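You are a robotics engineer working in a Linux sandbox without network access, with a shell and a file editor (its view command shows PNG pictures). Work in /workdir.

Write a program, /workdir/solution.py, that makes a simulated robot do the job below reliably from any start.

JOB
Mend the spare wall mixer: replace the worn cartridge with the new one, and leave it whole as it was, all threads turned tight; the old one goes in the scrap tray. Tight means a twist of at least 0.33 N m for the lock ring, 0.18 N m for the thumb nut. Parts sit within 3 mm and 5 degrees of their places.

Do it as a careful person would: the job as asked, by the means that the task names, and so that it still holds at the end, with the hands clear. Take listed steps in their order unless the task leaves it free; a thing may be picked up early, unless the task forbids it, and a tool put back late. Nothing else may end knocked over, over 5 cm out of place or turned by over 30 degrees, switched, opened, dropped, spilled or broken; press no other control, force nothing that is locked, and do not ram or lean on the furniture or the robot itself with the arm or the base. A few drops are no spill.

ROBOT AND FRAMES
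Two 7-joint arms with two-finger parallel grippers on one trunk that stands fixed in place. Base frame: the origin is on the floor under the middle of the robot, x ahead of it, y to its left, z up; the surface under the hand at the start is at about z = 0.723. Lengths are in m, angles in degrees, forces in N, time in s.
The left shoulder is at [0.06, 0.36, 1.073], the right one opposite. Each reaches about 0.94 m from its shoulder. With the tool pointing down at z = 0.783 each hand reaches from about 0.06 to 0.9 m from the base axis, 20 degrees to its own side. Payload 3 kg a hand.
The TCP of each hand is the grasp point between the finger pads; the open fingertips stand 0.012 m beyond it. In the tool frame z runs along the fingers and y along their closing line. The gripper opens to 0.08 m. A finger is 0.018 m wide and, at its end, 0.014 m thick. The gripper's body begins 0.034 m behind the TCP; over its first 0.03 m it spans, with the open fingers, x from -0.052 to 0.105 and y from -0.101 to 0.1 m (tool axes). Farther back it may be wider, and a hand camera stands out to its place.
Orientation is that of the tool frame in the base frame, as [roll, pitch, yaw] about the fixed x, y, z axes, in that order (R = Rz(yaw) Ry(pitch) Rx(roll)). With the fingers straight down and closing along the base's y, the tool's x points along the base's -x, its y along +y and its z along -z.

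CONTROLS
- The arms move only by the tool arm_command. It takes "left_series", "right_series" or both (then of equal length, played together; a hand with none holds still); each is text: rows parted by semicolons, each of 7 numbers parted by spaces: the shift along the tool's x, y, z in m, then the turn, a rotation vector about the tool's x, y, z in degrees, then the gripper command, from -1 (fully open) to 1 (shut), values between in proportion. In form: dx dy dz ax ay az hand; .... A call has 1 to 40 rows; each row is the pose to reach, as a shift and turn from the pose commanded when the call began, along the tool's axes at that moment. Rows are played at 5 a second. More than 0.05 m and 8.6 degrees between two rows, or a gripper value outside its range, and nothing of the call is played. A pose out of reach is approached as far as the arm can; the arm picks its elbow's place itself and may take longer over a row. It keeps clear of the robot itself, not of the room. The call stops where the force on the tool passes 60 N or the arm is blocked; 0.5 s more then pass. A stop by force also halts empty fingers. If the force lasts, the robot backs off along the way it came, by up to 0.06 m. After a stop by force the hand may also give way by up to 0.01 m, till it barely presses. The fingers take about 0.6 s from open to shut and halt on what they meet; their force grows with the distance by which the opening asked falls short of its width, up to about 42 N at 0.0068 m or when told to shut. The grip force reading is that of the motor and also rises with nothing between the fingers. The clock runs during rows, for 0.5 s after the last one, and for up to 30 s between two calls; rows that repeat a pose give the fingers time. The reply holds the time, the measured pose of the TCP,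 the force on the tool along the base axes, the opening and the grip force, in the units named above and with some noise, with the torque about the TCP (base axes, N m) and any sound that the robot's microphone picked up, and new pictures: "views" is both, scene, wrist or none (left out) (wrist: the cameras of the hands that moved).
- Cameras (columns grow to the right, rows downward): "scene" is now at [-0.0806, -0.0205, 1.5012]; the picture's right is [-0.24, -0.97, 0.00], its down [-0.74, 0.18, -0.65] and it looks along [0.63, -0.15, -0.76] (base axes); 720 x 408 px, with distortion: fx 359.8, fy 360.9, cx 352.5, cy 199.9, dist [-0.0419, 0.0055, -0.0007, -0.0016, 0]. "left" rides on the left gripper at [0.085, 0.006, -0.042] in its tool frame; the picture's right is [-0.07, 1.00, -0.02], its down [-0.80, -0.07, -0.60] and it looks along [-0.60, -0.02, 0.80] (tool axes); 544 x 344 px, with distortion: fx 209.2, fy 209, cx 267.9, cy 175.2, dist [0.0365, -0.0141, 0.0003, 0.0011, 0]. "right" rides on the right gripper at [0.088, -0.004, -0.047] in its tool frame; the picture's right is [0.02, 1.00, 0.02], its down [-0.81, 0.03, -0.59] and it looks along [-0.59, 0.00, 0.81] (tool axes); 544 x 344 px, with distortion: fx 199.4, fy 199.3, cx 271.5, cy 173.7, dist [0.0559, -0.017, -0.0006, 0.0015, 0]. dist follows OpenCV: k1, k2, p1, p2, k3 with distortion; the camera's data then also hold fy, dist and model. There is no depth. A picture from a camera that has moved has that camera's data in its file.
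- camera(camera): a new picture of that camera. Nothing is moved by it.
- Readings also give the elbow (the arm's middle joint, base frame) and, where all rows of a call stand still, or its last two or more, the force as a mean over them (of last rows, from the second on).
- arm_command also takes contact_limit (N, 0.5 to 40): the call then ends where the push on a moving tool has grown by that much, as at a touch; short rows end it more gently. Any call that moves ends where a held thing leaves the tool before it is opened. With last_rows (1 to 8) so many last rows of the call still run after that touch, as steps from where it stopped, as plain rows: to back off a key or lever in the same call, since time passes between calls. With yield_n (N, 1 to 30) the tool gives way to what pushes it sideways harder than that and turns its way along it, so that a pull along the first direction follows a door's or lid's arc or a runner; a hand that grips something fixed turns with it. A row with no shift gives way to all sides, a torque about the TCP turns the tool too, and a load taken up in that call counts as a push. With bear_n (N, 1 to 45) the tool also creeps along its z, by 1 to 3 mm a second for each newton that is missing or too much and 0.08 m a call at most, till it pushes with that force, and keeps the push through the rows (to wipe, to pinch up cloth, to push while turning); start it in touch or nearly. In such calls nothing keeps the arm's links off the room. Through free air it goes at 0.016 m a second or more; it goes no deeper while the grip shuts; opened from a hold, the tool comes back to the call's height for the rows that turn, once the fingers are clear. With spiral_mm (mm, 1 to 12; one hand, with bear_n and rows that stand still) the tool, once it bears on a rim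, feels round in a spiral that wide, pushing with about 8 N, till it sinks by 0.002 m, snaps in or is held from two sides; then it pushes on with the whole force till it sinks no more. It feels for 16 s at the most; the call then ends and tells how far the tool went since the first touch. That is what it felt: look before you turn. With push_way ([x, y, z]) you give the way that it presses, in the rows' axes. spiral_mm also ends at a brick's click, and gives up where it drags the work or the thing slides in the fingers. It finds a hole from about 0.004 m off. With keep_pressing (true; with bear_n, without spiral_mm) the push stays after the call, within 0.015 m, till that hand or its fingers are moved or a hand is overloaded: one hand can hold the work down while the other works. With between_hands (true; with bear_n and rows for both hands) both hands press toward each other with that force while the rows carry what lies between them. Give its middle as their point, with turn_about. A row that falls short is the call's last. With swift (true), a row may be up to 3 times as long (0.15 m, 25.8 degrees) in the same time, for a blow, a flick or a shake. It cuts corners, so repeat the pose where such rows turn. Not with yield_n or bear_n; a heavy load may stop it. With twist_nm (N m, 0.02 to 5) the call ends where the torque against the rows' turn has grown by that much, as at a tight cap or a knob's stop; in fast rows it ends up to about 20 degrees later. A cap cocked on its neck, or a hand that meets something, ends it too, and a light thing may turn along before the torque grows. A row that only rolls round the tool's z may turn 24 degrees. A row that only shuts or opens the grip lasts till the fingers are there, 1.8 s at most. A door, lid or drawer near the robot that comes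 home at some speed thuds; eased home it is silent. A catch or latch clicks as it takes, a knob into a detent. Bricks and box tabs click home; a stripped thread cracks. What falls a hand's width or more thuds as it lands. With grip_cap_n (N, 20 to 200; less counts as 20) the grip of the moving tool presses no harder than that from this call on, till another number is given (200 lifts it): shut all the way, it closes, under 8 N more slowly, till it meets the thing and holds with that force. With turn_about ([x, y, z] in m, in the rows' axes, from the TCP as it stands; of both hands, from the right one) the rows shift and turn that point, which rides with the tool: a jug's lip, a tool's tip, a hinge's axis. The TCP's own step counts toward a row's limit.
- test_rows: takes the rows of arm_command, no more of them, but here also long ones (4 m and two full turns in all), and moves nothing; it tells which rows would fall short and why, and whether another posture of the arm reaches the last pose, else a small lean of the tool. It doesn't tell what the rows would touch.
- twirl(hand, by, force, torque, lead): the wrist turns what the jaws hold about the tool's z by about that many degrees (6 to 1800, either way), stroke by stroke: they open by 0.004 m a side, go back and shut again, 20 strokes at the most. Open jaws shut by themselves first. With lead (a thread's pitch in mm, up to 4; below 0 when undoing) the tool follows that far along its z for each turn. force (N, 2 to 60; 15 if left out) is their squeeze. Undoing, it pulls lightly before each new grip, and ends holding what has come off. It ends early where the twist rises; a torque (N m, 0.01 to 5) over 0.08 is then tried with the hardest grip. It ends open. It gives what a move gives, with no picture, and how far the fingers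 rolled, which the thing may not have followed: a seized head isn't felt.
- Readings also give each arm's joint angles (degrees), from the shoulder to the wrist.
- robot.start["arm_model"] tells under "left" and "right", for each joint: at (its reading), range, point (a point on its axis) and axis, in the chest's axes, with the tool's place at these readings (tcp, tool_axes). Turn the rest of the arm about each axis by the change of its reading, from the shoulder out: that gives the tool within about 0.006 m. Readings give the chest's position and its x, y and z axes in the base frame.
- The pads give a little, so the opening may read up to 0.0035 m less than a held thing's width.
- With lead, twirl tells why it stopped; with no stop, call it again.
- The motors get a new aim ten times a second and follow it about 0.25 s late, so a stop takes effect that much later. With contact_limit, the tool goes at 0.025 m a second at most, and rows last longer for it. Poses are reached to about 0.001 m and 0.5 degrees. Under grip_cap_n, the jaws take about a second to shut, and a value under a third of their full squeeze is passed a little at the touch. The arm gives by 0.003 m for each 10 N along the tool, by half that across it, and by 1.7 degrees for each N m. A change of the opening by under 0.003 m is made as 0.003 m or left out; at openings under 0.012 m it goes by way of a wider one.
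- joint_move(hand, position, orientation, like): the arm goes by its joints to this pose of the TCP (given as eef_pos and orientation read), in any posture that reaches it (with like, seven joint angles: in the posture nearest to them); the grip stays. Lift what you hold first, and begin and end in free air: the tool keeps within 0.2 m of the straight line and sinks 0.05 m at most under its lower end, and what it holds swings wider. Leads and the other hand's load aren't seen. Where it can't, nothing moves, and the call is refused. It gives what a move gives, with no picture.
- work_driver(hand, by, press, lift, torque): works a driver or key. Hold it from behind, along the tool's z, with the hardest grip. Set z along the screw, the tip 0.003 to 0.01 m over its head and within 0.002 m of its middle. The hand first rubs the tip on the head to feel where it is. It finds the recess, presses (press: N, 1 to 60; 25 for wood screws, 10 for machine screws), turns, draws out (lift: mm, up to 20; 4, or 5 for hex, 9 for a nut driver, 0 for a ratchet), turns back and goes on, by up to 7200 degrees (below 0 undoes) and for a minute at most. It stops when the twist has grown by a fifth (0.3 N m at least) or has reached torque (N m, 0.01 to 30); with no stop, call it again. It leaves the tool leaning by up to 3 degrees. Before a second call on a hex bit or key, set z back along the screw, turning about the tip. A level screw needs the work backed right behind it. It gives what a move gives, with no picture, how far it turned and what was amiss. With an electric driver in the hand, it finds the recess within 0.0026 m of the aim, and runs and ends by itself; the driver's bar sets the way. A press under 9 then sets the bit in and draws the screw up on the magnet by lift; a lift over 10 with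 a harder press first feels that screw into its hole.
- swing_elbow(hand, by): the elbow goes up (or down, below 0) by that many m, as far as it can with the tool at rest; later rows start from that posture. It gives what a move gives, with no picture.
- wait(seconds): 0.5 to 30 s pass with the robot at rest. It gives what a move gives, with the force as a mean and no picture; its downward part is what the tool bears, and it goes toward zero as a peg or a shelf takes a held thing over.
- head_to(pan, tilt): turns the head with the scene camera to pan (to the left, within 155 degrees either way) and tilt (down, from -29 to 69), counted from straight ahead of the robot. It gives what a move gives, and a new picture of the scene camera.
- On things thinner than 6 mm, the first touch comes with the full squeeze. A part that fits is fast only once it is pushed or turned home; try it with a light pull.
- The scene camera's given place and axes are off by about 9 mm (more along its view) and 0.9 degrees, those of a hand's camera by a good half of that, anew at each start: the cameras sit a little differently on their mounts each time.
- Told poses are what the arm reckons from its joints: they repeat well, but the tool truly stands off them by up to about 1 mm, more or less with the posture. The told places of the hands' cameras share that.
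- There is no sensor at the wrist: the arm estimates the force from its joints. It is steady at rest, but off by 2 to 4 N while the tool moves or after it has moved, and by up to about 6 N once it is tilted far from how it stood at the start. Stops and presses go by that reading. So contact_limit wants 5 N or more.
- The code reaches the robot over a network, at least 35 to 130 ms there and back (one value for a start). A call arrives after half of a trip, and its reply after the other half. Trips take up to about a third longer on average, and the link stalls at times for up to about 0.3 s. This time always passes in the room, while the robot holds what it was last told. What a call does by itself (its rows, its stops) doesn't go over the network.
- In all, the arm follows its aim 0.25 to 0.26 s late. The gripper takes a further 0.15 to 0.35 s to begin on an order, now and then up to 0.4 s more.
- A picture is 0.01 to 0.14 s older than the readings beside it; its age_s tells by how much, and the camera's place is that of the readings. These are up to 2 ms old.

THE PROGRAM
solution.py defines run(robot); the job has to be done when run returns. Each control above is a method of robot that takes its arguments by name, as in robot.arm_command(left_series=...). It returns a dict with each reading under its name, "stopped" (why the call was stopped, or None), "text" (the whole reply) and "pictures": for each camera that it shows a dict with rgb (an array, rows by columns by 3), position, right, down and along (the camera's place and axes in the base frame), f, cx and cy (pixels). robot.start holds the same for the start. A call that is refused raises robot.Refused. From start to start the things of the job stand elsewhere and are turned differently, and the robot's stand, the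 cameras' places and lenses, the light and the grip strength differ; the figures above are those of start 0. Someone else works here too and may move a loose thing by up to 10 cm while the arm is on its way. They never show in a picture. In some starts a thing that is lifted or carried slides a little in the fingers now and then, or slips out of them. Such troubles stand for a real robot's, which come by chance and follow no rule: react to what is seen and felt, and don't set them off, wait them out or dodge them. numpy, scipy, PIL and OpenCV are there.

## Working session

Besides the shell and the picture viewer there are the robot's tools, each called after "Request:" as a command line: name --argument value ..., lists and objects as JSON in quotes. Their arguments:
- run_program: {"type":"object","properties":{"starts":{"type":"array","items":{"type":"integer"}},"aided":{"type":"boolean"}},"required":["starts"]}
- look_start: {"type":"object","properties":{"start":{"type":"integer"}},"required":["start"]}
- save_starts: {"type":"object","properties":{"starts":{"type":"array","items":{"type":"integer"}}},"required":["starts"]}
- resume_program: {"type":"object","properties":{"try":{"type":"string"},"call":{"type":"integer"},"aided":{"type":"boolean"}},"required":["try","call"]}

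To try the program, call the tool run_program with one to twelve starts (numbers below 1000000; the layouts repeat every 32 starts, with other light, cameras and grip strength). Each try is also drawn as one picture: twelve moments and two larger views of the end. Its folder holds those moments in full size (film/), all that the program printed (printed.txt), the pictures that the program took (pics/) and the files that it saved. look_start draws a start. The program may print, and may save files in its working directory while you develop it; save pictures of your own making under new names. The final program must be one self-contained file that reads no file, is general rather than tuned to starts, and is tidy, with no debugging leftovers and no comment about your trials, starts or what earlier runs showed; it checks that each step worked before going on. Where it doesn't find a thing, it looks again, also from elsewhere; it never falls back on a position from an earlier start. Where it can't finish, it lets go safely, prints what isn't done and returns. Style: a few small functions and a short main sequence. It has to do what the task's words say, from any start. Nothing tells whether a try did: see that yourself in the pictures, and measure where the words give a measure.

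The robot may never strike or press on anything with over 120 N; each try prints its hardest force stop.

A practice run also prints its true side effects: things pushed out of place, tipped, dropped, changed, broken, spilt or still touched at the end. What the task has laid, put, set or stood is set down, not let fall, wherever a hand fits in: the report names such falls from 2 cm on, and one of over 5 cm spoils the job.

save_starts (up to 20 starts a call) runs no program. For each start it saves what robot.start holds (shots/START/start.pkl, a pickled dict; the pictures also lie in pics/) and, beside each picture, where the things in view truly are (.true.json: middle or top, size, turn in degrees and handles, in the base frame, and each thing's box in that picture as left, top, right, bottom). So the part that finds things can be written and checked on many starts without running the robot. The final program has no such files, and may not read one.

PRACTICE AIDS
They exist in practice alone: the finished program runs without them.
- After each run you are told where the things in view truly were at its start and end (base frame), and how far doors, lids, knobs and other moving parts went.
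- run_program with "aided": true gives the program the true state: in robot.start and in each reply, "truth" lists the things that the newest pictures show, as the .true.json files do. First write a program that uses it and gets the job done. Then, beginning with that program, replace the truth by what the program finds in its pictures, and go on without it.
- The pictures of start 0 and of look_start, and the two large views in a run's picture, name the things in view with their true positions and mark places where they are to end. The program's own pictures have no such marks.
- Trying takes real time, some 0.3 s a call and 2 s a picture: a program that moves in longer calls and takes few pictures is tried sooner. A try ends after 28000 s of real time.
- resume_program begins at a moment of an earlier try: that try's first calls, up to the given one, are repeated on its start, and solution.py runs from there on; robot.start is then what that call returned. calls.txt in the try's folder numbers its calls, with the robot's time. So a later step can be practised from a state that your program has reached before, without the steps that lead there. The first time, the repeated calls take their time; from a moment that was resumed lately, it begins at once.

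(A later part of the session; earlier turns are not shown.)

View /workdir/dev/m1.png

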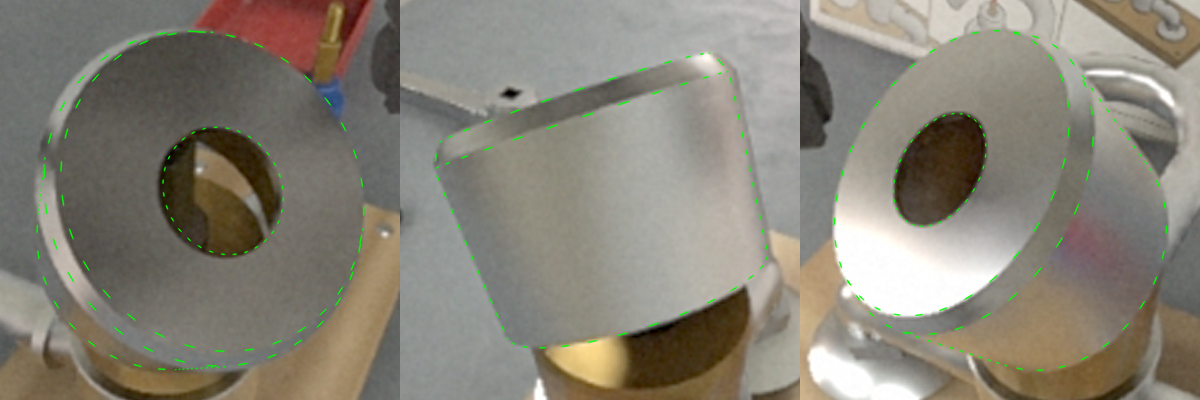

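```bash
cd /workdir && ls && wc -l src/*.py && cat build.sh && cat src/a_head.py src/b_arm.py
```

```text
__pycache__
build.sh
dev
pics
runs
shots
solution.py
src
start0
  142 src/a_head.py
  142 src/b_arm.py
  124 src/c_view.py
   84 src/d_parts.py
  173 src/e_bench.py
  240 src/f_find.py
  281 src/g_handle.py
  185 src/h_steps.py
    7 src/x1.py
   28 src/x2.py
   17 src/x3.py
   28 src/x4.py
  114 src/z_dev.py
 1565 total
#!/bin/bash
cd /workdir/src
if [ "$1" = final ]; then cat [a-h]_*.py > ../solution.py; else cat [a-h]_*.py z_dev.py $1 > ../solution.py; fi
python3 -m py_compile ../solution.py && wc -l ../solution.py
"""Mends the spare wall mixer: takes it apart, swaps the cartridge and builds it up again.

Poses are 4 x 4 matrices in the base frame. A part's frame has its origin under its axis, z along
the axis and -x toward its blade or key. The mixer's frame lies likewise on the table. A hand's
frame has its origin at the TCP, z toward the wrist and -x toward the camera.
"""
import itertools
from contextlib import suppress
from dataclasses import dataclass
from functools import cached_property

import cv2
import numpy as np
from numpy.linalg import inv, norm
from scipy import ndimage
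from scipy.optimize import least_squares
from scipy.sparse.csgraph import dijkstra
from scipy.spatial import ConvexHull, cKDTree
from scipy.spatial.transform import Rotation

MM = 0.001


class Trouble(Exception):
    """A step did not work."""


# ---------------------------------------------------------------- geometry

def pose(x=0.0, y=0.0, z=0.0, yaw=0.0, pitch=0.0, roll=0.0):
    """The pose, or array of poses, with this shift and these turns in degrees."""
    values = np.stack(np.broadcast_arrays(x, y, z, yaw, pitch, roll), -1)
    flat = values.reshape(-1, 6)
    result = np.tile(np.eye(4), (len(flat), 1, 1))
    result[:, :3, :3] = Rotation.from_euler("ZYX", flat[:, 3:], degrees=True).as_matrix()
    result[:, :3, 3] = flat[:, :3]
    return result.reshape(*values.shape[:-1], 4, 4)


def numbers(frame):
    """The arguments for which pose() gives this frame."""
    return np.r_[frame[:3, 3], Rotation.from_matrix(frame[:3, :3]).as_euler("ZYX", degrees=True)]


def placed(frame, points):
    return np.asarray(points) @ frame[:3, :3].T + frame[:3, 3]


def raised(frame, height):
    return pose(z=height) @ frame


def bearing(vector):
    return np.degrees(np.arctan2(vector[1], vector[0]))


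def tilt_of(frame):
    return np.degrees(np.arccos(np.clip(frame[2, 2], -1, 1)))


def wrapped(angle, middle=0.0):
    return (angle - middle + 180) % 360 - 180 + middle


def apart(a, b):
    """The level distance between two poses."""
    return norm(a[:2, 3] - b[:2, 3])


def paced(way, step=5 * MM, turn=3):
    """The numbers of poses spread evenly along this way of such numbers, at most a step and a turn apart."""
    legs = np.diff(way, axis=0, prepend=way[:1])
    count = np.maximum(norm(legs[:, :3], axis=1) / step, norm(legs[:, 3:], axis=1) / turn).cumsum()
    ticks = np.linspace(0, count[-1], int(count[-1]) + 2)
    return np.transpose([np.interp(ticks, count, column) for column in way.T])


def level_grid(centre, reach, step):
    ticks = np.arange(-round(reach / step), round(reach / step) + 1) * step
    x, y = np.meshgrid(ticks, ticks, indexing="ij")
    return np.dstack([x, y, 0 * x]) + centre


def block(*ranges, step=8):
    """Points all over a box, from its ranges along x, y and z in mm."""
    ticks = [np.linspace(low, high, int((high - low) / step) + 2) for low, high in ranges]
    points = np.stack(np.meshgrid(*ticks), -1).reshape(-1, 3)
    return points[((points == points.min(0)) | (points == points.max(0))).any(1)] * MM


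def lathe(*profile, sides=32):
    """The corners of a turned solid with these (radius, height) pairs."""
    angle = (np.arange(sides) + 0.5) * 2 * np.pi / sides
    return np.concatenate([np.c_[r * np.cos(angle), r * np.sin(angle), 0 * angle + z] for r, z in profile])


def bar(*sections):
    """The corners of a bar along x with these (x, half width, bottom, top) sections."""
    return np.array([[x, side * half, z] for x, half, *heights in sections for z in heights for side in (-1, 1)])


class Shape:
    """Short edge pieces of some convex solids and of the rims of their holes, all given in mm."""

    def __init__(self, solids, rims, unit):
        self.hulls = [ConvexHull(corners * unit) for corners in solids]
        self.middle = self.hulls[0].min_bound / 2 + self.hulls[0].max_bound / 2
        self.core = lathe((0.8, 0.4), (0.8, 0.7), sides=8) * self.hulls[0].max_bound
        edges = []
        for hull in self.hulls:
            for (face, k), other in np.ndenumerate(hull.neighbors):
                n0, n1 = hull.equations[[face, other], :3]
                if face < other and n0 @ n1 < 0.999:
                    edges.append((*hull.points[np.delete(hull.simplices[face], k)], n0, n1, n0 @ n1 < 0.87))
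        for rim in rims:
            normal, rim = [0, 0, 1 if rim[0, 2] else -1], rim * unit
            edges += [(a, b, normal, normal, True) for a, b in zip(rim, np.roll(rim, 1, 0))]
        pieces = []
        for a, b, *faces in edges:
            count = 1 if norm(b - a) < 6 * MM else int(norm(b - a) / (3 * MM)) + 1
            pieces += [(a + (b - a) * (k + 0.5) / count, (b - a) / count, *faces) for k in range(count)]
        self.points, self.spans, *self.normals, self.sharp = map(np.array, zip(*pieces))

    def resting(self, frame):
        """The pose, turned like this frame, in which the shape touches z = 0 with its middle over the origin."""
        return pose(*-placed(frame, self.middle)[:2], -placed(frame, self.points)[:, 2].min()) @ frame

    def outline(self, eyes):
        """Which pieces show as an edge from each of these places."""
        front0, front1 = (eyes @ n.T > (n * self.points).sum(1) for n in self.normals)
        return (front0 != front1) | (front0 & self.sharp)

    def hides(self, points, eye):
        hidden = np.zeros(len(points), bool)
        for hull in self.hulls:
            normals, offsets = hull.equations[:, :3].T, hull.equations[:, 3] + 0.3 * MM
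            rate = (eye - points) @ normals + 1e-12
            crossing = -(points @ normals + offsets) / rate
            hidden |= np.where(rate < 0, crossing, 0).max(1) < np.where(rate > 0, crossing, 1).min(1)
        return hidden


# ---------------------------------------------------------------- arms

TOOL = np.diag([-1.0, 1.0, -1.0, 1.0])  # the tool's frame in the hand's, and the other way round
TIPS, PALM, WRIST, WIDE = 12 * MM, 34 * MM, 210 * MM, 80 * MM
ARM_FOLDED, ARM_LENGTH = 0.32, 0.77  # from the shoulder to the wrist, with some to spare
ELBOW_BACK, UPPER_ARM = 0.59, 0.37  # the elbow's place on the hand's z with the wrist fully bent; the room it needs
HIGH_UP, EASY_POSTURE = 1.08, [15, -15, 5, 135, 0, 60, 20]
GRIPPER_BODY = block((-105, 52), (-101, 101), (34, 110), step=11)
WRIST_BODY = block((-50, 50), (-50, 50), (110, 250), step=11)


class Arm:
    """One arm with its last readings."""

    def __init__(self, robot, name):
        self.robot, self.name = robot, name
        self.side = 1 if name == "left" else -1
        self.shoulder = np.array([0.06, 0.36 * self.side, 1.073])
        self.home = pose(0.36, 0.52 * self.side, HIGH_UP)
        self.mount, self.gap = None, WIDE
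        self.holding = self.sag = 0.0  # the width that the jaws shut on, and how far that part has slid down
        self.read(robot.start)

    def read(self, reply):
        self.hand = pose(*reply[f"{self.name}_eef_pos"], *reply[f"{self.name}_orientation"][::-1]) @ TOOL
        self.opening, self.force = reply[f"{self.name}_opening"], np.array(reply[f"{self.name}_wrist_force"])
        joints = np.array(reply[f"{self.name}_joint angles"])
        self.wound, self.twisted = self.side * (joints[6] + 45), any(abs(joints[:5]) > [110, 90, 90, 180, 110])
        return reply.get("stopped")

    def heading(self, frame):
        return bearing(frame[:3, 3] - self.shoulder)

    def wrist_turn(self, hand):
        """How far the last joint stands from the middle of its range."""
        return wrapped(bearing(hand[:, 0]) - self.heading(hand) + 45 * self.side)

    def stretch(self, hand):
        return norm(placed(hand, [0, 0, WRIST]) - self.shoulder)

    def covers(self, point, short):
        """Whether the arm gets this near the point without crossing over to the other arm."""
        offset = point - self.shoulder
        return norm(offset[:2]) < ARM_LENGTH + short and self.side * bearing(offset) > -62

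    def reaches(self, hand):
        return (ARM_FOLDED < self.stretch(hand) < ARM_LENGTH and abs(self.wrist_turn(hand)) < 145
                and norm(placed(hand, [0, 0, ELBOW_BACK]) - self.shoulder) > UPPER_ARM
                and self.covers(hand[:3, 3], WRIST))

    def way_to(self, goal):
        """The numbers of this pose and of the goal, turning the way round that the wrist allows."""
        ends = np.array([numbers(self.hand), numbers(goal)])
        ends[:, 3] = [wrapped(self.wrist_turn(end), middle) + self.heading(end) - 45 * self.side
                      for end, middle in ((self.hand, self.wound), (goal, self.wound / 5))]
        return ends

    def series(self, hands):
        steps = TOOL @ inv(self.hand) @ hands @ TOOL
        turns = Rotation.from_matrix(steps[:, :3, :3]).as_rotvec(degrees=True)
        rows = [[*step[:3, 3], *turn, 1 - 2 * self.gap / WIDE] for step, turn in zip(steps, turns)]
        return {f"{self.name}_series": "; ".join(" ".join(f"{value:.5f}" for value in row) for row in rows)}

    def play(self, hands, **options):
        stopped = self.read(self.robot.arm_command(**self.series(hands), **options))
        if "left the tool" in str(stopped) or self.opening < 2.5 * MM < self.holding:
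            self.holding = 0.0
            raise Trouble("the part slipped out of the fingers")
        if self.opening < 0.75 * self.holding:
            self.holding, self.sag = self.opening, 20 * MM
            raise Trouble("the part slid down in the fingers")
        return stopped

    def follow(self, way, step):
        """Goes along this way through free air, by `step` a row at most."""
        hands = pose(*paced(way, step, 7.5)[1:].T)
        for first in range(0, len(hands), 22):
            if self.play(hands[first:first + 22]):
                raise Trouble(f"something stopped the {self.name} arm")

    def move(self, goal, step=35 * MM):
        self.follow(self.way_to(goal), step)

    def untwist(self):
        """Goes high up, and there by the joints into a posture that is far from their ends."""
        station = [0.45, 0.25 * self.side, HIGH_UP]
        self.move(raised(self.hand, HIGH_UP - self.hand[2, 3]))
        self.move(pose(*station))
        self.read(self.robot.joint_move(hand=self.name, position=station, orientation=[180, 0, 180], like=EASY_POSTURE))

    def settle(self, goal, within):
        """Makes good what the hand is short of a pose close by."""
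        for _ in range(3):
            self.move(goal)
            miss = numbers(inv(goal) @ self.hand)
            if norm(miss[:3]) < within:
                break
        if norm(miss[:3]) > within + 3 * MM or norm(miss[3:]) > 3:
            raise Trouble(f"the {self.name} arm falls short")

    def press(self, depth, force, step=2 * MM):
        """Goes straight down by this much at most. Tells whether it met something."""
        sinks = np.linspace(0, -depth, min(int(abs(depth) / step) + 2, 41))[1:]
        return bool(self.play(raised(self.hand, sinks), contact_limit=force))

    def push(self, force):
        """Pushes down with this force (below 0: pulls up), giving way to side forces, and eases off again."""
        rest, aim, height = self.force, self.hand[:3, 3], self.hand[2, 3]
        for _ in range(24):
            step = np.r_[0.12 * (self.force - rest)[:2], -2.5 * np.sign(force)] * MM
            aim = aim + step
            if self.play([pose(*step) @ self.hand]):
                return
            if (self.force - rest)[2] / force > 1 or abs(self.hand[2, 3] - height) > 20 * MM:
                break
        self.play([pose(*self.hand[:3, 3] - aim) @ self.hand] * 2)

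    def jaws(self, gap):
        self.gap, self.holding, self.sag = min(gap, WIDE), 0.0, 0.0
        self.play([self.hand])
        self.holding = self.opening if gap == 0 else 0.0

    def twirl(self, **settings):
        """Turns what is between the jaws, and tells why that ended early, if it did."""
        stopped = self.read(self.robot.twirl(hand=self.name, force=40, **settings))
        self.gap, self.holding = min(self.opening, WIDE), 0.0
        return stopped

    def fingers(self, gap):
        """Points on each of the two fingers, in the hand's frame."""
        points = block((-9.5, 9.5), (0, 15), (-12, 34))
        points[:, 1] = gap / 2 + points[:, 1] * np.interp(points[:, 2], [0, PALM], [1, 1.8])
        return [points, points * [1, -1, 1]]

    def bulk(self, gap):
        return np.concatenate([GRIPPER_BODY, WRIST_BODY, *self.fingers(gap)])

    def look(self):
        picture = self.robot.camera(camera=self.name)["pictures"][self.name]
        return View(picture, self.mount, [placed(self.hand, finger) for finger in self.fingers(self.opening)])
```

```bash
cd /workdir && cat src/c_view.py src/d_parts.py
```

```text
# ---------------------------------------------------------------- pictures

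class View:
    """A picture with its camera. `mount` corrects the camera's told place and axes."""

    def __init__(self, picture, mount=None, fingers=()):
        self.picture, self.fingers = picture, fingers
        self.rgb = np.asarray(picture["rgb"], np.float32)
        self.lens = np.array([[picture["f"], 0, picture["cx"]],
                              [0, picture.get("fy", picture["f"]), picture["cy"]], [0, 0, 1]])
        self.distortion = np.array(picture.get("dist", np.zeros(5)), float)
        logs = np.log(cv2.GaussianBlur(self.rgb, (0, 0), 0.7) + 6)
        layers = [logs[..., 0] - logs[..., 1], logs[..., 0] - logs[..., 2], logs[..., 1]]
        self.red, self.warmth, self.light = (layer - np.median(layer) for layer in layers)
        self.fields = {}
        self.remount(np.zeros(6) if mount is None else mount)

    def remount(self, mount):
        told = np.array([self.picture[name] for name in ("right", "down", "along")], float)
        self.eye = self.picture["position"] + mount[:3] @ told
        self.axes = Rotation.from_rotvec(mount[3:]).as_matrix() @ told

    def pixels(self, points):
        local = (points - self.eye) @ self.axes.T
        x, y = (local[..., k] / np.maximum(local[..., 2], MM) for k in (0, 1))
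        k1, k2, p1, p2, k3 = self.distortion
        rr = np.minimum(x * x + y * y, 4)
        gain = 1 + rr * (k1 + rr * (k2 + rr * k3))
        bent = [x * gain + 2 * p1 * x * y + p2 * (rr + 2 * x * x),
                y * gain + 2 * p2 * x * y + p1 * (rr + 2 * y * y)]
        return np.stack(bent, -1) * self.lens.diagonal()[:2] + self.lens[:2, 2]

    def sample(self, layer, points, outside=np.nan):
        """The values of a picture layer where these points show."""
        rows_columns = np.moveaxis(self.pixels(points), -1, 0)[::-1]
        return ndimage.map_coordinates(np.where(self.free, layer, outside), rows_columns, float, 1, cval=outside)

    @cached_property
    def free(self):
        """Where the hand's own fingers are not in the way."""
        mask = np.ones(self.rgb.shape[:2], np.uint8)
        for corners in self.fingers:
            cv2.fillConvexPoly(mask, cv2.convexHull(self.pixels(corners).round().astype(np.int32)), 0)
        return mask > 0

    @cached_property
    def ridges(self):
        """Thin edges at twice the picture's size, as the cosine and sine of twice their direction."""
        image = cv2.resize(np.sqrt(self.rgb + 10), None, fx=2, fy=2, interpolation=cv2.INTER_CUBIC)
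        dy, dx = np.gradient(cv2.GaussianBlur(image, (0, 0), 1.4), axis=(0, 1))
        doubled = ((dx + 1j * dy) ** 2).sum(2)
        slope, angle = np.sqrt(abs(doubled)), np.angle(doubled) / 2
        grid, across = np.indices(slope.shape), np.array([np.sin(angle), np.cos(angle)])
        beside = np.maximum(*(ndimage.map_coordinates(slope, grid + k * across, order=1) for k in (-1, 1)))
        edges = -doubled * (slope > beside) / (slope ** 2 + (4 * np.median(slope)) ** 2 + 1e-6)
        return np.dstack([edges.real, edges.imag]).astype(np.float32)

    @cached_property
    def busy(self):
        """Which pixels have clear edges near them."""
        edges = cv2.GaussianBlur(norm(self.ridges, axis=2) ** 3, (0, 0), 8)[::2, ::2]
        return ndimage.maximum_filter(edges, 25) > 0.03

    def pale_spots(self):
        """How far each pixel is the middle of a small spot that is paler than all around it."""
        level = np.log(self.rgb[..., 0] + 20)
        xx, xy, yy = (ndimage.gaussian_filter(level, 2.2, order) for order in ((0, 2), (1, 1), (2, 0)))
        return ndimage.gaussian_filter(np.maximum(0, -xx - yy - np.hypot(xx - yy, 2 * xy)), 1.5) * 5

    def edge_match(self, starts, ends, blur):
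        """For short lines in space: their images as complex numbers, and how well an edge runs along each."""
        if blur not in self.fields:
            self.fields[blur] = cv2.GaussianBlur(self.ridges, (0, 0), 2 * blur) * 5 * blur
        a, b = self.pixels(starts), self.pixels(ends)
        at, line = (a + b).T[::-1], (b - a) @ [1, 1j] + 1e-9
        cos, sin = (ndimage.map_coordinates(self.fields[blur][..., k], at + 0.5, order=1) for k in (0, 1))
        free = ndimage.map_coordinates(self.free, at / 2, order=0)
        return line, np.where(free, ((cos + 1j * sin) * line.conj() / line).real, np.nan)


def outline_score(views, shape, poses, blur, shown=None):
    """For each pose, the share of the shape's outline that lies on edges in the pictures."""
    total, length = np.zeros(len(poses)), np.full(len(poses), 1e-6)
    turns, shifts = poses[:, :3, :3], poses[:, :3, 3]
    for k, view in enumerate(views):
        outline = shape.outline(np.einsum("nij,ni->nj", turns, view.eye - shifts))
        which, piece = np.nonzero(outline if shown is None else outline & shown[k])
        middles = np.einsum("nij,nj->ni", turns[which], shape.points[piece]) + shifts[which]
        halves = np.einsum("nij,nj->ni", turns[which], shape.spans[piece]) / 2
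        line, match = view.edge_match(middles - halves, middles + halves, blur)
        total += np.bincount(which, abs(line) * np.nan_to_num(match), len(poses))
        length += np.bincount(which, abs(line) * np.where(np.isnan(match), 0.3, 1), len(poses))
    return total / length


def weakest_score(views, shape, frame):
    """The outline's score in the direction where it is worst, so that a straight edge alone counts for nothing."""
    sums = np.full(2, 1e-6)
    for view in views:
        eye = placed(inv(frame), view.eye)
        shown = shape.outline(eye) & ~shape.hides(shape.points, eye)
        starts, ends = (placed(frame, shape.points + half * shape.spans)[shown] for half in (-0.5, 0.5))
        line, match = view.edge_match(starts, ends, 0.7)
        weights = np.array([np.nan_to_num(match), np.where(np.isnan(match), 0.3, 1)])
        sums += weights @ abs(line) - abs(weights @ (line ** 2 / abs(line)))
    return sums[0] / sums[1]


def fit_outline(views, shape, guess, spread):
    """The best pose near the guess, and its score. `spread` is the doubt in each argument of pose(), in level axes."""
    random = np.random.default_rng(0)
    pivot = pose(*placed(guess, shape.middle), bearing(guess[:, 1]) - 90)
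    offset = inv(pivot) @ guess
    best, scatter = np.zeros(6), np.diag(np.square(spread))
    for blur in (2, 2, 1.2, 1.2, 1.2, 0.7, 0.7, 0.7, 0.7):
        shown = [~shape.hides(shape.points, placed(inv(guess), view.eye)) for view in views]
        samples = np.vstack([best, random.multivariate_normal(best, scatter, 300)])
        scores = outline_score(views, shape, pivot @ pose(*samples.T) @ offset, blur, shown)
        leaders = samples[np.argsort(-scores)[:30]]
        best, scatter = leaders[0], 1.5 * np.cov(leaders.T)
        guess = pivot @ pose(*best) @ offset
    return guess, scores.max()


# ---------------------------------------------------------------- the mixer's make

# Lengths are in mm for a mixer of the usual size; the cameras measure the size of this one.
MARKS = np.array([[0, 46.35, 55], [0, -46.35, 55],  # the hot and the cold dot, then the board's screws
                  [47.4, 116.45, 16.7], [47.4, -115.55, 16.7], [-38.1, 116.45, 16.7], [-38.1, -115.55, 16.7]])
BOARD = (-52, 62), (-129, 129), (0, 16)
CASTINGS = [((-24, 24), (-24, 24), (0, 70)), ((-12, 12), (-12, 12), (0, 82)), ((-10, 10), (-86, 86), (0, 55)),
            ((-28, 28), (-104, 104), (0, 27)), ((24, 155), (-10, 95), (0, 58))]
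COLLAR_TOP, STUD_TOP, SPOUT_END = 82, 134.8, 150
CARTRIDGE = [lathe((12.2, 0), (12.2, 33.1)), lathe((8.6, 33.1), (8.6, 40.8)), lathe((5.8, 40.8), (5.8, 58.3), sides=4),
             lathe((2.7, 58.3), (2.7, 72.5), sides=16), bar((-12, 2.1, 14, 19.9), (-15.8, 2.1, 14, 19.9))]
COLOURS = {
    "wood": lambda view: (view.warmth > 0.3) & (view.red > 0.08) & (view.red < 0.5),
    "red": lambda view: view.red > 0.55,
    "blue": lambda view: view.warmth < -0.4,
    "brass": lambda view: (view.warmth > 0.6) & (view.red < 0.55),
    "brown": lambda view: (view.warmth > 0.17) & (view.red < 0.55),
    "black": lambda view: (view.light < -0.35) & (abs(view.warmth) < 0.35),
    "chrome": lambda view: abs(view.warmth) < 0.35,
}


@dataclass(eq=False)
class Part:
    name: str
    shape: Shape
    colour: str
    seat: float  # the height of its foot in the whole mixer
    holds: list  # ways to grip it: TCP over its foot, width, degrees between like grips; the first is for fitting
    keyed: bool = False  # whether it fits only one way round
    proud: float = 0.0  # how far over its seat it rests until it is screwed or pushed home
    thread: tuple = None  # pitch in mm, and the torque that counts as tight
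    pose: np.ndarray = None  # None while it is not known where or how it lies
    trace: np.ndarray = None  # where to look for it first then

    @property
    def middle(self):
        return placed(self.pose, self.shape.middle)

    @property
    def upright(self):
        return tilt_of(self.pose) < (30 if self.keyed else 12)

    @property
    def heading(self):
        """The bearing along which it lies when it has fallen over."""
        return bearing(self.pose[:, 0 if self.name == "lever" else 2])

    @cached_property
    def rests(self):
        """For each face that it may lie on, its poses on a level ground; the upright ones first."""
        if self.name == "lever":
            faces = [(face, 6) for face in pose(pitch=[0, -8, -5, -5], roll=[0, 180, 90, -90])]
        elif self.keyed:
            faces = [(pose(), 72), (pose(pitch=90), 10)]
        else:
            faces = [(pose(), 360), (pose(pitch=90), 10), (pose(pitch=180), 360)]
        return [pose(yaw=np.arange(0, 360, step)) @ self.shape.resting(face) for face, step in faces]


def make_parts(unit):
    """The parts from the top down, and the new cartridge."""
    def part(name, solids, rims, colour, seat, ledges, proud=0.0, **more):
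        palm_over_stud = (STUD_TOP - seat - max(proud, 2)) * unit - PALM
        holds = [(max(ledge * unit + TIPS + 1.5 * MM, palm_over_stud), width * unit, turn)
                 for ledge, width, turn in ledges]
        return Part(name, Shape(solids, rims, unit), colour, seat * unit, holds, proud=proud * unit, **more)

    blade = bar((-11, 8, 1.2, 10.2), (-77, 5.9, 0.3, 9.7), (-79.8, 3.4, 0.3, 9.7))
    stem_and_neck = [(42.6, 8, 90), (33.6, 17, 15)]
    return [
        part("thumb nut", [lathe((11.7, 0), (11.7, 14.3), (10, 17.3))], [lathe((2.9, 0), sides=12)],
             "black", 123.3, [(3, 23, 15)], proud=4.5, thread=(1.0, 0.18)),
        part("lever", [lathe((13, 0), (13, 18.5), (10.7, 20)), blade], [lathe((6.1, z), sides=4) for z in (0, 20)],
             "chrome", 103.3, [(3, 26, 180)], keyed=True),
        part("cover sleeve", [lathe((25, 0), (25, 29), (23, 32.1))], [lathe((9.2, 32.1)), lathe((22, 0))],
             "chrome", 70.3, [(2, 49.5, 15)]),
        part("lock ring", [lathe((20.6, 0), (20.6, 26.3))], [lathe((8.9, 26.3)), lathe((17, 0))],
             "brass", 73, [(2, 41.3, 15)], proud=4.5, thread=(1.5, 0.33)),
        part("worn cartridge", CARTRIDGE, [], "brown", 61.5, stem_and_neck, keyed=True, proud=11.5),
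        part("new cartridge", CARTRIDGE, [], "blue", 61.5, stem_and_neck, keyed=True, proud=11.5),
    ]
```

```bash
cd /workdir && cat src/e_bench.py src/f_find.py
```

```text
# ---------------------------------------------------------------- the work place

TRAY_RIM = [((x, x), (-60, 60), (28, 28)) for x in (-49, 49)] + [((-49, 49), (y, y), (28, 28)) for y in (-60, 60)]
TRAY_FLOOR, CLEARANCE = 4 * MM, 15 * MM
LANE = block((-100, -100), (-140, 140), (0, 0))  # kept free before the board, to carry parts along
WORK_AREA = np.array([[x, y, 0] for x in np.arange(-0.24, 0.01, 0.02) for y in np.arange(-0.3, 0.31, 0.02)])


class Bench:
    """What is known of the work place, and the arms' ways through it."""

    def __init__(self, robot):
        self.robot = robot
        self.arms = [Arm(robot, "left"), Arm(robot, "right")]
        self.mixer = self.tray = self.held = self.grip = None  # grip: the held part's pose in the hand
        self.unit, self.parts = MM, []

    def seat(self, part):
        return raised(self.mixer, part.seat)

    @property
    def palm_on_stud(self):
        """The height of the TCP at which the palm meets the cartridge's stud."""
        return self.mixer[2, 3] + STUD_TOP * self.unit - PALM

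    def on_mixer(self, part):
        return part.pose is not None and apart(part.pose, self.mixer) < 15 * MM

    def over_tray(self, points):
        return self.tray is not None and (abs(placed(inv(self.tray), points)[..., :2]) < [0.049, 0.06]).all(-1)

    def on_table(self, part):
        return part.pose is not None and not self.on_mixer(part) and not self.over_tray(part.middle)

    def floor(self, points):
        """These points, let down on the table, the board or the tray's floor."""
        local = placed(inv(self.mixer), points)[..., :2] / self.unit
        low, high = np.transpose(BOARD)
        over_board = ((low[:2] < local) & (local < high[:2])).all(-1)
        height = over_board * high[2] * self.unit + self.over_tray(points) * TRAY_FLOOR
        return np.stack([points[..., 0], points[..., 1], self.mixer[2, 3] + height], -1)

    def open_spots(self, centre, reach, step):
        """A grid of points around the centre on which a loose part may lie."""
        spots = self.floor(level_grid(centre, reach, step).reshape(-1, 3))
        return spots[self.headroom(self.parts)(spots) > -20 * MM]

    def whereabouts(self, part):
        """The part's pose or, while that is not known, the likeliest one."""
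        if part.pose is not None:
            return part.pose
        lost_at = pose(*self.floor(part.trace))
        return self.seat(part) if apart(lost_at, self.mixer) < 0.06 else lost_at

    def obstacles(self, leave_out):
        points = [placed(self.mixer, block(*box) * self.unit / MM) for box in [BOARD, *CASTINGS]]
        points += [placed(self.tray, block(*box)) for box in TRAY_RIM if self.tray is not None]
        points += [placed(self.whereabouts(part), part.shape.points) for part in self.parts if part not in leave_out]
        return np.concatenate(points)

    def headroom(self, leave_out=(), margin=6 * MM):
        """A function that tells how far points stay above all that stands on the table within the margin."""
        def cells(points):
            return tuple(np.clip((points[:, :2] + [0, 0.9]) / (3 * MM), 0, 599).astype(int).T)

        heights, solid = np.full((600, 600), self.mixer[2, 3]), self.obstacles(leave_out)
        np.maximum.at(heights, cells(solid), solid[:, 2])
        heights = ndimage.maximum_filter(heights, 2 * round(margin / (3 * MM)) + 1)
        return lambda points: points[:, 2] - heights[cells(points)]

    def safe_heights(self, way, bulk):
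        """For each pose of the way, how low the hand may be with these points on it."""
        room = self.headroom([self.held])
        return np.array([hand[2, 3] - room(placed(hand, bulk)).min() + CLEARANCE for hand in pose(*way.T)])

    def travel(self, goal):
        """Takes the empty hand to the goal, high enough to pass over everything, and feels its way down."""
        arm = self.arm
        if arm.twisted:
            arm.untwist()
        level = self.safe_heights(paced(arm.way_to(goal)), arm.bulk(arm.opening)).max()
        if apart(arm.hand, goal) > 0.05:
            level = max(level, self.mixer[2, 3] + 0.11)
        if arm.hand[2, 3] < level - MM:
            arm.move(raised(arm.hand, level - arm.hand[2, 3]), 15 * MM)
        if goal[2, 3] < level - MM:
            arm.move(raised(goal, level - goal[2, 3]))
            if arm.press(level - goal[2, 3], 12, 5 * MM):
                raise Trouble("the hand met something on its way down")
        arm.move(goal)

    def route(self, start, end):
        """The corners of the way that keeps a load lowest: round other things rather than over them."""
        within_reach = [point for point in placed(self.mixer, WORK_AREA[::2]) if self.arm.covers(point, -0.05)]
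        stations = np.array([end, start, *within_reach])
        stations[:, 2] = self.mixer[2, 3] - 5 * MM
        legs = np.linspace(stations[:, None], stations, 40)
        heights = [-self.headroom([self.held], margin * MM)(legs.reshape(-1, 3)) for margin in (15, 30, 45)]
        costs = np.reshape(heights, (-1, *legs.shape[1:3])).mean(0) * (norm(legs[-1] - legs[0], axis=2) + 5 * MM)
        onward, taken = dijkstra(costs, indices=0, return_predecessors=True)[1], [1]
        while taken[-1]:
            taken.append(onward[taken[-1]])
        return stations[taken]

    def carry(self, goal):
        """Takes the held part to the goal, slowly and low over the table, so that it cannot fall far."""
        arm, points = self.arm, self.held.shape.points / MM
        load = placed(self.grip, block(*zip(points.min(0), points.max(0))))
        ends = arm.way_to(goal @ inv(self.grip))
        route = self.route(*(placed(pose(*end), load.mean(0)) for end in ends))
        way = np.linspace(*ends, len(route))
        way[:, :3] += route - np.linspace(route[0], route[-1], len(route))
        way = paced(way)
        heights = self.safe_heights(way, np.vstack([arm.bulk(arm.opening), load]))
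        way[:, 2] = ndimage.maximum_filter1d(np.maximum(heights, ends[:, 2].min()), 5)
        arm.follow(np.vstack([ends[0], way]), 11 * MM)

    def change_to(self, arm):
        if arm is not self.arm:
            self.arm.untwist()
            self.arm.settle(self.arm.home, 10 * MM)
            self.arm = arm
            arm.untwist()
        if arm.mount is None:
            known = self.mixer, self.unit
            survey_mixer(self)
            self.mixer, self.unit = known

    def reach_for(self, point, short):
        """Goes on with the first arm if it gets this near the point, or if the other is hardly nearer."""
        first, other = self.arms
        gain = norm(point - first.shoulder) - norm(point - other.shoulder)
        self.change_to(first if first.covers(point, short) or gain < 0.02 else other)

    def behind(self, points):
        """How far points lie behind the end of the spout, where the leaflet may stand."""
        return placed(inv(self.mixer), points)[..., 0] - SPOUT_END * self.unit

    def drawn_in(self, hand):
        """The pose moved toward the robot until the hand is clear of the leaflet and within reach."""
        hand = pose(*-max(0, self.behind(hand[:3, 3]) + 0.115) * self.mixer[:3, 0]) @ hand
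        inward = (self.arm.shoulder - hand[:3, 3]) * [0.01, 0.01, 0]
        while self.arm.stretch(hand) > ARM_LENGTH:
            hand = pose(*inward) @ hand
        while self.arm.stretch(hand) < ARM_FOLDED:
            hand = pose(x=0.01) @ hand
        return hand

    def look_from(self, hand):
        hand = self.drawn_in(hand)
        room = self.headroom()(placed(hand, self.arm.bulk(self.arm.opening))).min()
        self.travel(raised(hand, max(0, CLEARANCE - room)))
        return self.arm.look()

    def look_around(self, point):
        """Three close pictures of this point, by an arm that gets near it."""
        self.reach_for(point, 0.03)
        above = self.drawn_in(raised(pose(*point), 0.04))
        turn = np.interp(apart(above, pose(*point)), [0.04, 0.2], [90, 40])
        turn *= np.sign(self.arm.wrist_turn(self.arm.hand) - 45 * self.arm.side)
        return [self.look_from(above @ pose(yaw=self.arm.heading(above) + way * turn)) for way in (1, -1, 0)]

    def look_about(self, first):
        """Wide pictures, one by one: of this point, then of all the table."""
        points = placed(self.mixer, [(x, y, 0) for x in (0, -0.2) for y in (-0.5, -0.25, 0, 0.25, 0.5)])
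        for point in [first, *sorted(points, key=lambda point: norm(point - first))]:
            self.reach_for(point, 0.15)
            above = pose(*point[:2], self.mixer[2, 3] + 0.22, bearing(self.mixer[:, 0])) @ pose(x=-0.04)
            lean = np.interp(apart(self.drawn_in(above), above), [0, 0.15], [15, -10])
            yield self.look_from(above @ pose(pitch=lean))


# ---------------------------------------------------------------- finding things

MOUNT, PLACE, EVERYTHING = slice(0, 6), slice(6, 9), slice(0, 11)  # the unknowns of fit_mixer
ROUGH_TABLE, TABLE_FRONT = 0.723, 0.32  # about how high the table is, and how near it may come
FAIR_MATCH, GOOD_MATCH = 0.2, 0.25
ASKEW = np.array([pose(yaw=yaw) @ pose(x=shift * MM, pitch=-lean)  # the ways in which a part may hang on the stud
                  for yaw in range(0, 360, 15) for shift in (0, -4, 4, -8, 8, -12, 12) for lean in range(10, 46, 7)])


def spot_board(views):
    """The mixer's rough pose from the sides and the ends of its wooden board."""
    step = 5 * MM
    grid = level_grid([TABLE_FRONT + 0.8, 0, ROUGH_TABLE + 15 * MM], 0.7, step)
    seen = np.array([view.sample(COLOURS["wood"](view), grid) for view in views])
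    wood = np.nansum(seen, 0) / np.maximum(np.isfinite(seen).sum(0), 1)
    best, found = 0.1, None
    for yaw in range(-60, 61, 3):
        beyond = abs(placed(pose(yaw=-yaw), level_grid(0, 0.18, step)))[..., :2] - [0.06, 0.136]
        score = norm(grid[..., :2], axis=2) < 1.1
        for axis in (0, 1):
            inner, outer = ((abs(beyond.max(2) - mid) < 0.0125) & (beyond.argmax(2) == axis) for mid in (-0.012, 0.018))
            kernel = inner / inner.sum() - outer / outer.sum()
            score = score * cv2.filter2D(wood, -1, kernel, borderType=cv2.BORDER_REPLICATE).clip(0)
        if score.max() > best:
            best, found = score.max(), pose(*grid.reshape(-1, 3)[score.argmax(), :2], ROUGH_TABLE, yaw)
    if found is None:
        raise Trouble("the mixer's board does not show")
    return found


def find_mark(view, point, red, reach):
    """The pixel of a small round spot near this point that is redder, or else bluer, than its ground."""
    grid = level_grid(point, reach + 8 * MM, 0.5 * MM)
    patch = view.sample(view.red if red else -view.warmth, grid)
    if np.isnan(patch).any():
        return None
    disc = cv2.getStructuringElement(cv2.MORPH_ELLIPSE, (25, 25))
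    spots = cv2.morphologyEx(cv2.GaussianBlur(patch, (0, 0), 1).astype(np.float32), cv2.MORPH_TOPHAT, disc)
    peak = (cv2.GaussianBlur(spots, (0, 0), 3) * (norm(grid - point, axis=2) < reach)).argmax()
    labels = ndimage.label(spots > 0.4 * spots.flat[peak])[0]
    blob = labels == labels.flat[peak]
    if spots.flat[peak] < 0.12 or blob.sum() < 30:
        return None
    narrow, wide = 4 * np.sqrt(np.linalg.eigvalsh(np.cov(grid[blob][:, :2].T)))
    if wide > min(12 * MM, 1.5 * narrow):
        return None
    return view.pixels(np.average(grid[blob], 0, np.minimum(spots[blob] / spots.flat[peak] - 0.4, 0.3)))


def fit_mixer(bench, views, unknowns):
    """Fits the camera's mount and the mixer's place, turn and size to the marks. Tells whether they agree."""
    mount = np.zeros(6) if bench.arm.mount is None else bench.arm.mount
    values = np.r_[mount, numbers(bench.mixer)[:4], bench.unit / MM]

    def marks(guess):
        values[unknowns] = guess
        for view in views:
            view.remount(values[MOUNT])
        return placed(pose(*values[6:10]), MARKS * values[10] * MM)

    def misses(guess):
        points = marks(guess)
        return np.concatenate([view.pixels(points[k]) - pixel for view, k, pixel in seen] + [20 * values[MOUNT]])

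    for reach in (5, 4) if unknowns == PLACE else (16, 10, 5, 4):
        seen = [(view, k, pixel) for k, point in enumerate(marks(values[unknowns])) for view in views
                if (pixel := find_mark(view, point, k == 0, reach * MM)) is not None]
        loss = "soft_l1" if reach > 5 else "cauchy"
        fit = least_squares(misses, values[unknowns].copy(), loss=loss, f_scale=0.5, x_scale="jac")
        agreeing = (norm(misses(fit.x)[:-6].reshape(-1, 2), axis=1) < 1).sum()
    if agreeing < len(views) + 2:
        return False
    bench.arm.mount, bench.mixer, bench.unit = values[MOUNT], pose(*values[6:10]), values[10] * MM
    return True


def survey_mixer(bench):
    """Shifted views give the mixer's size, turned and leaning ones the camera's mount."""
    middle = raised(bench.mixer, 0.05)
    heading = bench.arm.heading(middle) - bearing(middle[:, 0])
    turns = [pose(pitch=-40), pose(roll=-35), pose(roll=35),
             *pose(yaw=heading + np.array([90, 70, 0, -70, -90]), pitch=[0, -30, 0, -30, 0])]
    stands = [pose(z=0.25), pose(y=0.09, z=0.17), pose(y=-0.09, z=0.17), pose(x=-0.15, z=0.1),
              *(turn @ pose(z=0.15) for turn in turns)]
    if not fit_mixer(bench, [bench.look_from(middle @ stand) for stand in stands], EVERYTHING):
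        raise Trouble("the marks on the mixer do not show")


def find_mixer(bench):
    """Finds the mixer, first in the opening pictures and else by turning the head."""
    def pictures():
        yield bench.robot.start["pictures"]
        for pan, tilt in itertools.product((0, 25, -25), (48, 60)):
            for arm in bench.arms:
                arm.move(arm.home)
            yield bench.robot.head_to(pan=pan, tilt=tilt)["pictures"]

    for shown in pictures():
        try:
            bench.mixer = spot_board([View(picture) for picture in shown.values()])
            bench.arms.sort(key=lambda arm: norm(bench.mixer[:3, 3] - arm.shoulder))
            bench.arm, idle = bench.arms
            idle.move(idle.home)
            bench.mixer = spot_board([bench.look_from(raised(bench.mixer, 0.3))])
            return survey_mixer(bench)
        except Trouble as trouble:
            print(f"Looking again: {trouble}.")
    raise Trouble("the mixer is nowhere to be seen")


def spot_tray(bench, view):
    """The pose of the red tray if the picture shows its four sides, or None."""
    grid = level_grid([*view.eye[:2], bench.mixer[2, 3] + 26 * MM], 0.4, 2 * MM)
    red = view.sample(COLOURS["red"](view), grid)
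    labels = ndimage.label(ndimage.binary_opening(red > 0.5))[0]
    if not labels.any():
        return None
    blob = labels == np.bincount(labels[labels > 0]).argmax()
    centre, sides, yaw = cv2.minAreaRect(grid[blob][:, :2].astype(np.float32))
    if min(sides) < 0.075 or max(sides) > 0.17 or np.isnan(red[ndimage.binary_dilation(blob)]).sum() > 35:
        return None
    yaw += 90 * (sides[0] > sides[1])
    return pose(*centre, bench.mixer[2, 3], wrapped(2 * yaw) / 2)


def find_tray(bench):
    first = placed(bench.mixer, [0, -0.15, 0]) if bench.tray is None else bench.tray[:3, 3]
    for view in bench.look_about(first):
        if (tray := spot_tray(bench, view)) is not None:
            bench.tray = tray
            return
    raise Trouble("the scrap tray is nowhere to be seen")


def colour_share(views, part, poses):
    """For each pose, how much of the part's body shows in its colour."""
    points = part.shape.core @ poses[:, :3, :3].transpose(0, 2, 1) + poses[:, None, :3, 3]
    seen = np.hstack([view.sample(COLOURS[part.colour](view), points) for view in views])
    return np.nansum(seen, 1) / (np.isfinite(seen).sum(1) + 1)


def likely_poses(views, part, spots, rests, alike=45):
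    """Of these resting poses on these spots, the best few with their scores. They differ in place or by this turn."""
    spots = spots[colour_share(views, part, pose(*spots.T) @ rests[0]) > 0.35]
    if not len(spots):
        return
    batches = np.array_split(pose(*spots.T), len(spots) * len(rests) // 2000 + 1)
    scores = np.concatenate([outline_score(views, part.shape, (some[:, None] @ rests).reshape(-1, 4, 4), 2)
                             for some in batches]).reshape(len(spots), -1)
    turns, least = np.linspace(0, 360, len(rests), endpoint=False), 0.7 * max(GOOD_MATCH, scores.max())
    for _ in range(4):
        spot, rest = np.unravel_index(scores.argmax(), scores.shape)
        if scores[spot, rest] > least:
            yield pose(*spots[spot]) @ rests[rest], scores[spot, rest]
        scores[np.ix_(norm(spots - spots[spot], axis=1) < 20 * MM, abs(wrapped(turns - turns[rest])) <= alike)] = 0


def turned_to_key(views, part, found, unit):
    """The pose of the new cartridge, turned to where its key shows as a pale spot."""
    poses = found @ pose(yaw=np.arange(0, 360, 3))
    scores = outline_score(views, part.shape, poses, 1)
    keys = (poses @ [-14.3 * unit, 0, 18.5 * unit, 1])[:, :3]
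    for view in views:
        hidden = part.shape.hides(placed(inv(found), keys + 0.03 * (view.eye - keys)), placed(inv(found), view.eye))
        scores += ~hidden * (view.sample(view.pale_spots(), keys, 0.01) - 0.01)
    return fit_outline(views, part.shape, poses[scores.argmax()], [MM, MM, 0, 3, 0, 0])[0]


def matches_on_mixer(bench, views, part, fallen):
    """The fitted poses, with scores, of the part on or over its seat: straight or, after a fall, also askew."""
    spots = raised(bench.seat(part), np.arange(0, entry(bench, part), MM))[:, :3, 3]
    for guess, _ in likely_poses(views, part, spots, pose(yaw=bearing(bench.mixer[:, 0])) @ part.rests[0]):
        yield fit_outline(views, part.shape, guess, [MM, MM, MM, 3 * part.keyed, 1, 1])
    if fallen:
        for guess, _ in likely_poses(views, part, spots[:-48:-4], ASKEW):
            hanging, score = fit_outline(views, part.shape, guess, [2 * MM, 2 * MM, 2 * MM, 8, 4, 2])
            yield hanging, 0.8 * score


def matches(bench, views, part, centre, fallen):
    """The fitted poses, with scores, of the part near the centre: on the mixer, upright, or fallen in any way."""
    if apart(pose(*centre), bench.mixer) < 40 * MM:
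        yield from matches_on_mixer(bench, views, part, fallen)
    spots = bench.open_spots(centre, 20 * MM, 2.5 * MM)
    for rests in part.rests if fallen else part.rests[:1]:
        for guess, _ in likely_poses(views, part, spots, rests):
            found, score = fit_outline(views, part.shape, guess, [MM, MM, 0.6 * MM, 4 * (len(rests) > 1), 0, 0])
            yield found, score
            if fallen:
                roll = 15 * (abs(found[2, 0]) < 0.5)
                leaning, score = fit_outline(views, part.shape, found, [3 * MM, 3 * MM, 4 * MM, 5, 15, roll])
                yield leaning, 0.8 * score


def measure(bench, part, guess, fallen=False):
    """Looks closely for the part near the guessed pose. Tells whether it is there."""
    heights = placed(guess, part.shape.points)[:, 2]
    top = max(heights.max(), heights.min() + 0.8 * part.shape.points[:, 2].max())  # it may be standing after all
    centre = np.r_[placed(guess, part.shape.middle)[:2], top]
    views = bench.look_around(centre)
    found, score = max(matches(bench, views, part, centre, fallen), key=lambda match: match[1], default=(guess, 0))
    score = min(score, 1.4 * weakest_score(views, part.shape, found))
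    if score < FAIR_MATCH or colour_share(views, part, found[None])[0] < 0.55:
        return False
    part.pose = found
    if part.colour == "blue" and part.upright and norm((found - bench.seat(part))[:3, 3]) > 4 * MM:
        part.pose = turned_to_key(views, part, found, bench.unit)
    return True


def sightings(bench, view, part):
    """The likeliest poses of the part in one wide picture: three near where it was last, then three elsewhere."""
    spots = bench.open_spots(view.eye + 0.25 * view.axes[2], 0.26, 4 * MM)
    spots = spots[(bench.behind(spots) < 0) & (spots[:, 0] > TABLE_FRONT) & (view.sample(view.busy, spots) > 0)]
    near = norm((spots - part.trace)[:, :2], axis=1) < 0.115
    for some in spots[near], spots[~near]:
        guesses = [guess for rests in part.rests for guess in likely_poses([view], part, some, rests, 180)]
        yield from [guess for guess, _ in sorted(guesses, key=lambda guess: -guess[1])[:3]]


def search(bench, part):
    """Looks for the part all over the table."""
    for view in bench.look_about(part.trace):
        if any(measure(bench, part, guess, True) for guess in sightings(bench, view, part)):
            return
    raise Trouble(f"the {part.name} is nowhere to be seen")


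def locate(bench, part):
    """Finds the part: where it was left or lost, or else anywhere."""
    if part.pose is not None:
        if measure(bench, part, part.pose, not part.upright):
            return
        part.trace, part.pose = part.middle, None
    if apart(pose(*part.trace), bench.mixer) < 0.06 and measure(bench, part, bench.seat(part), True):
        return
    if not measure(bench, part, pose(*bench.floor(part.trace)), True):
        search(bench, part)
```

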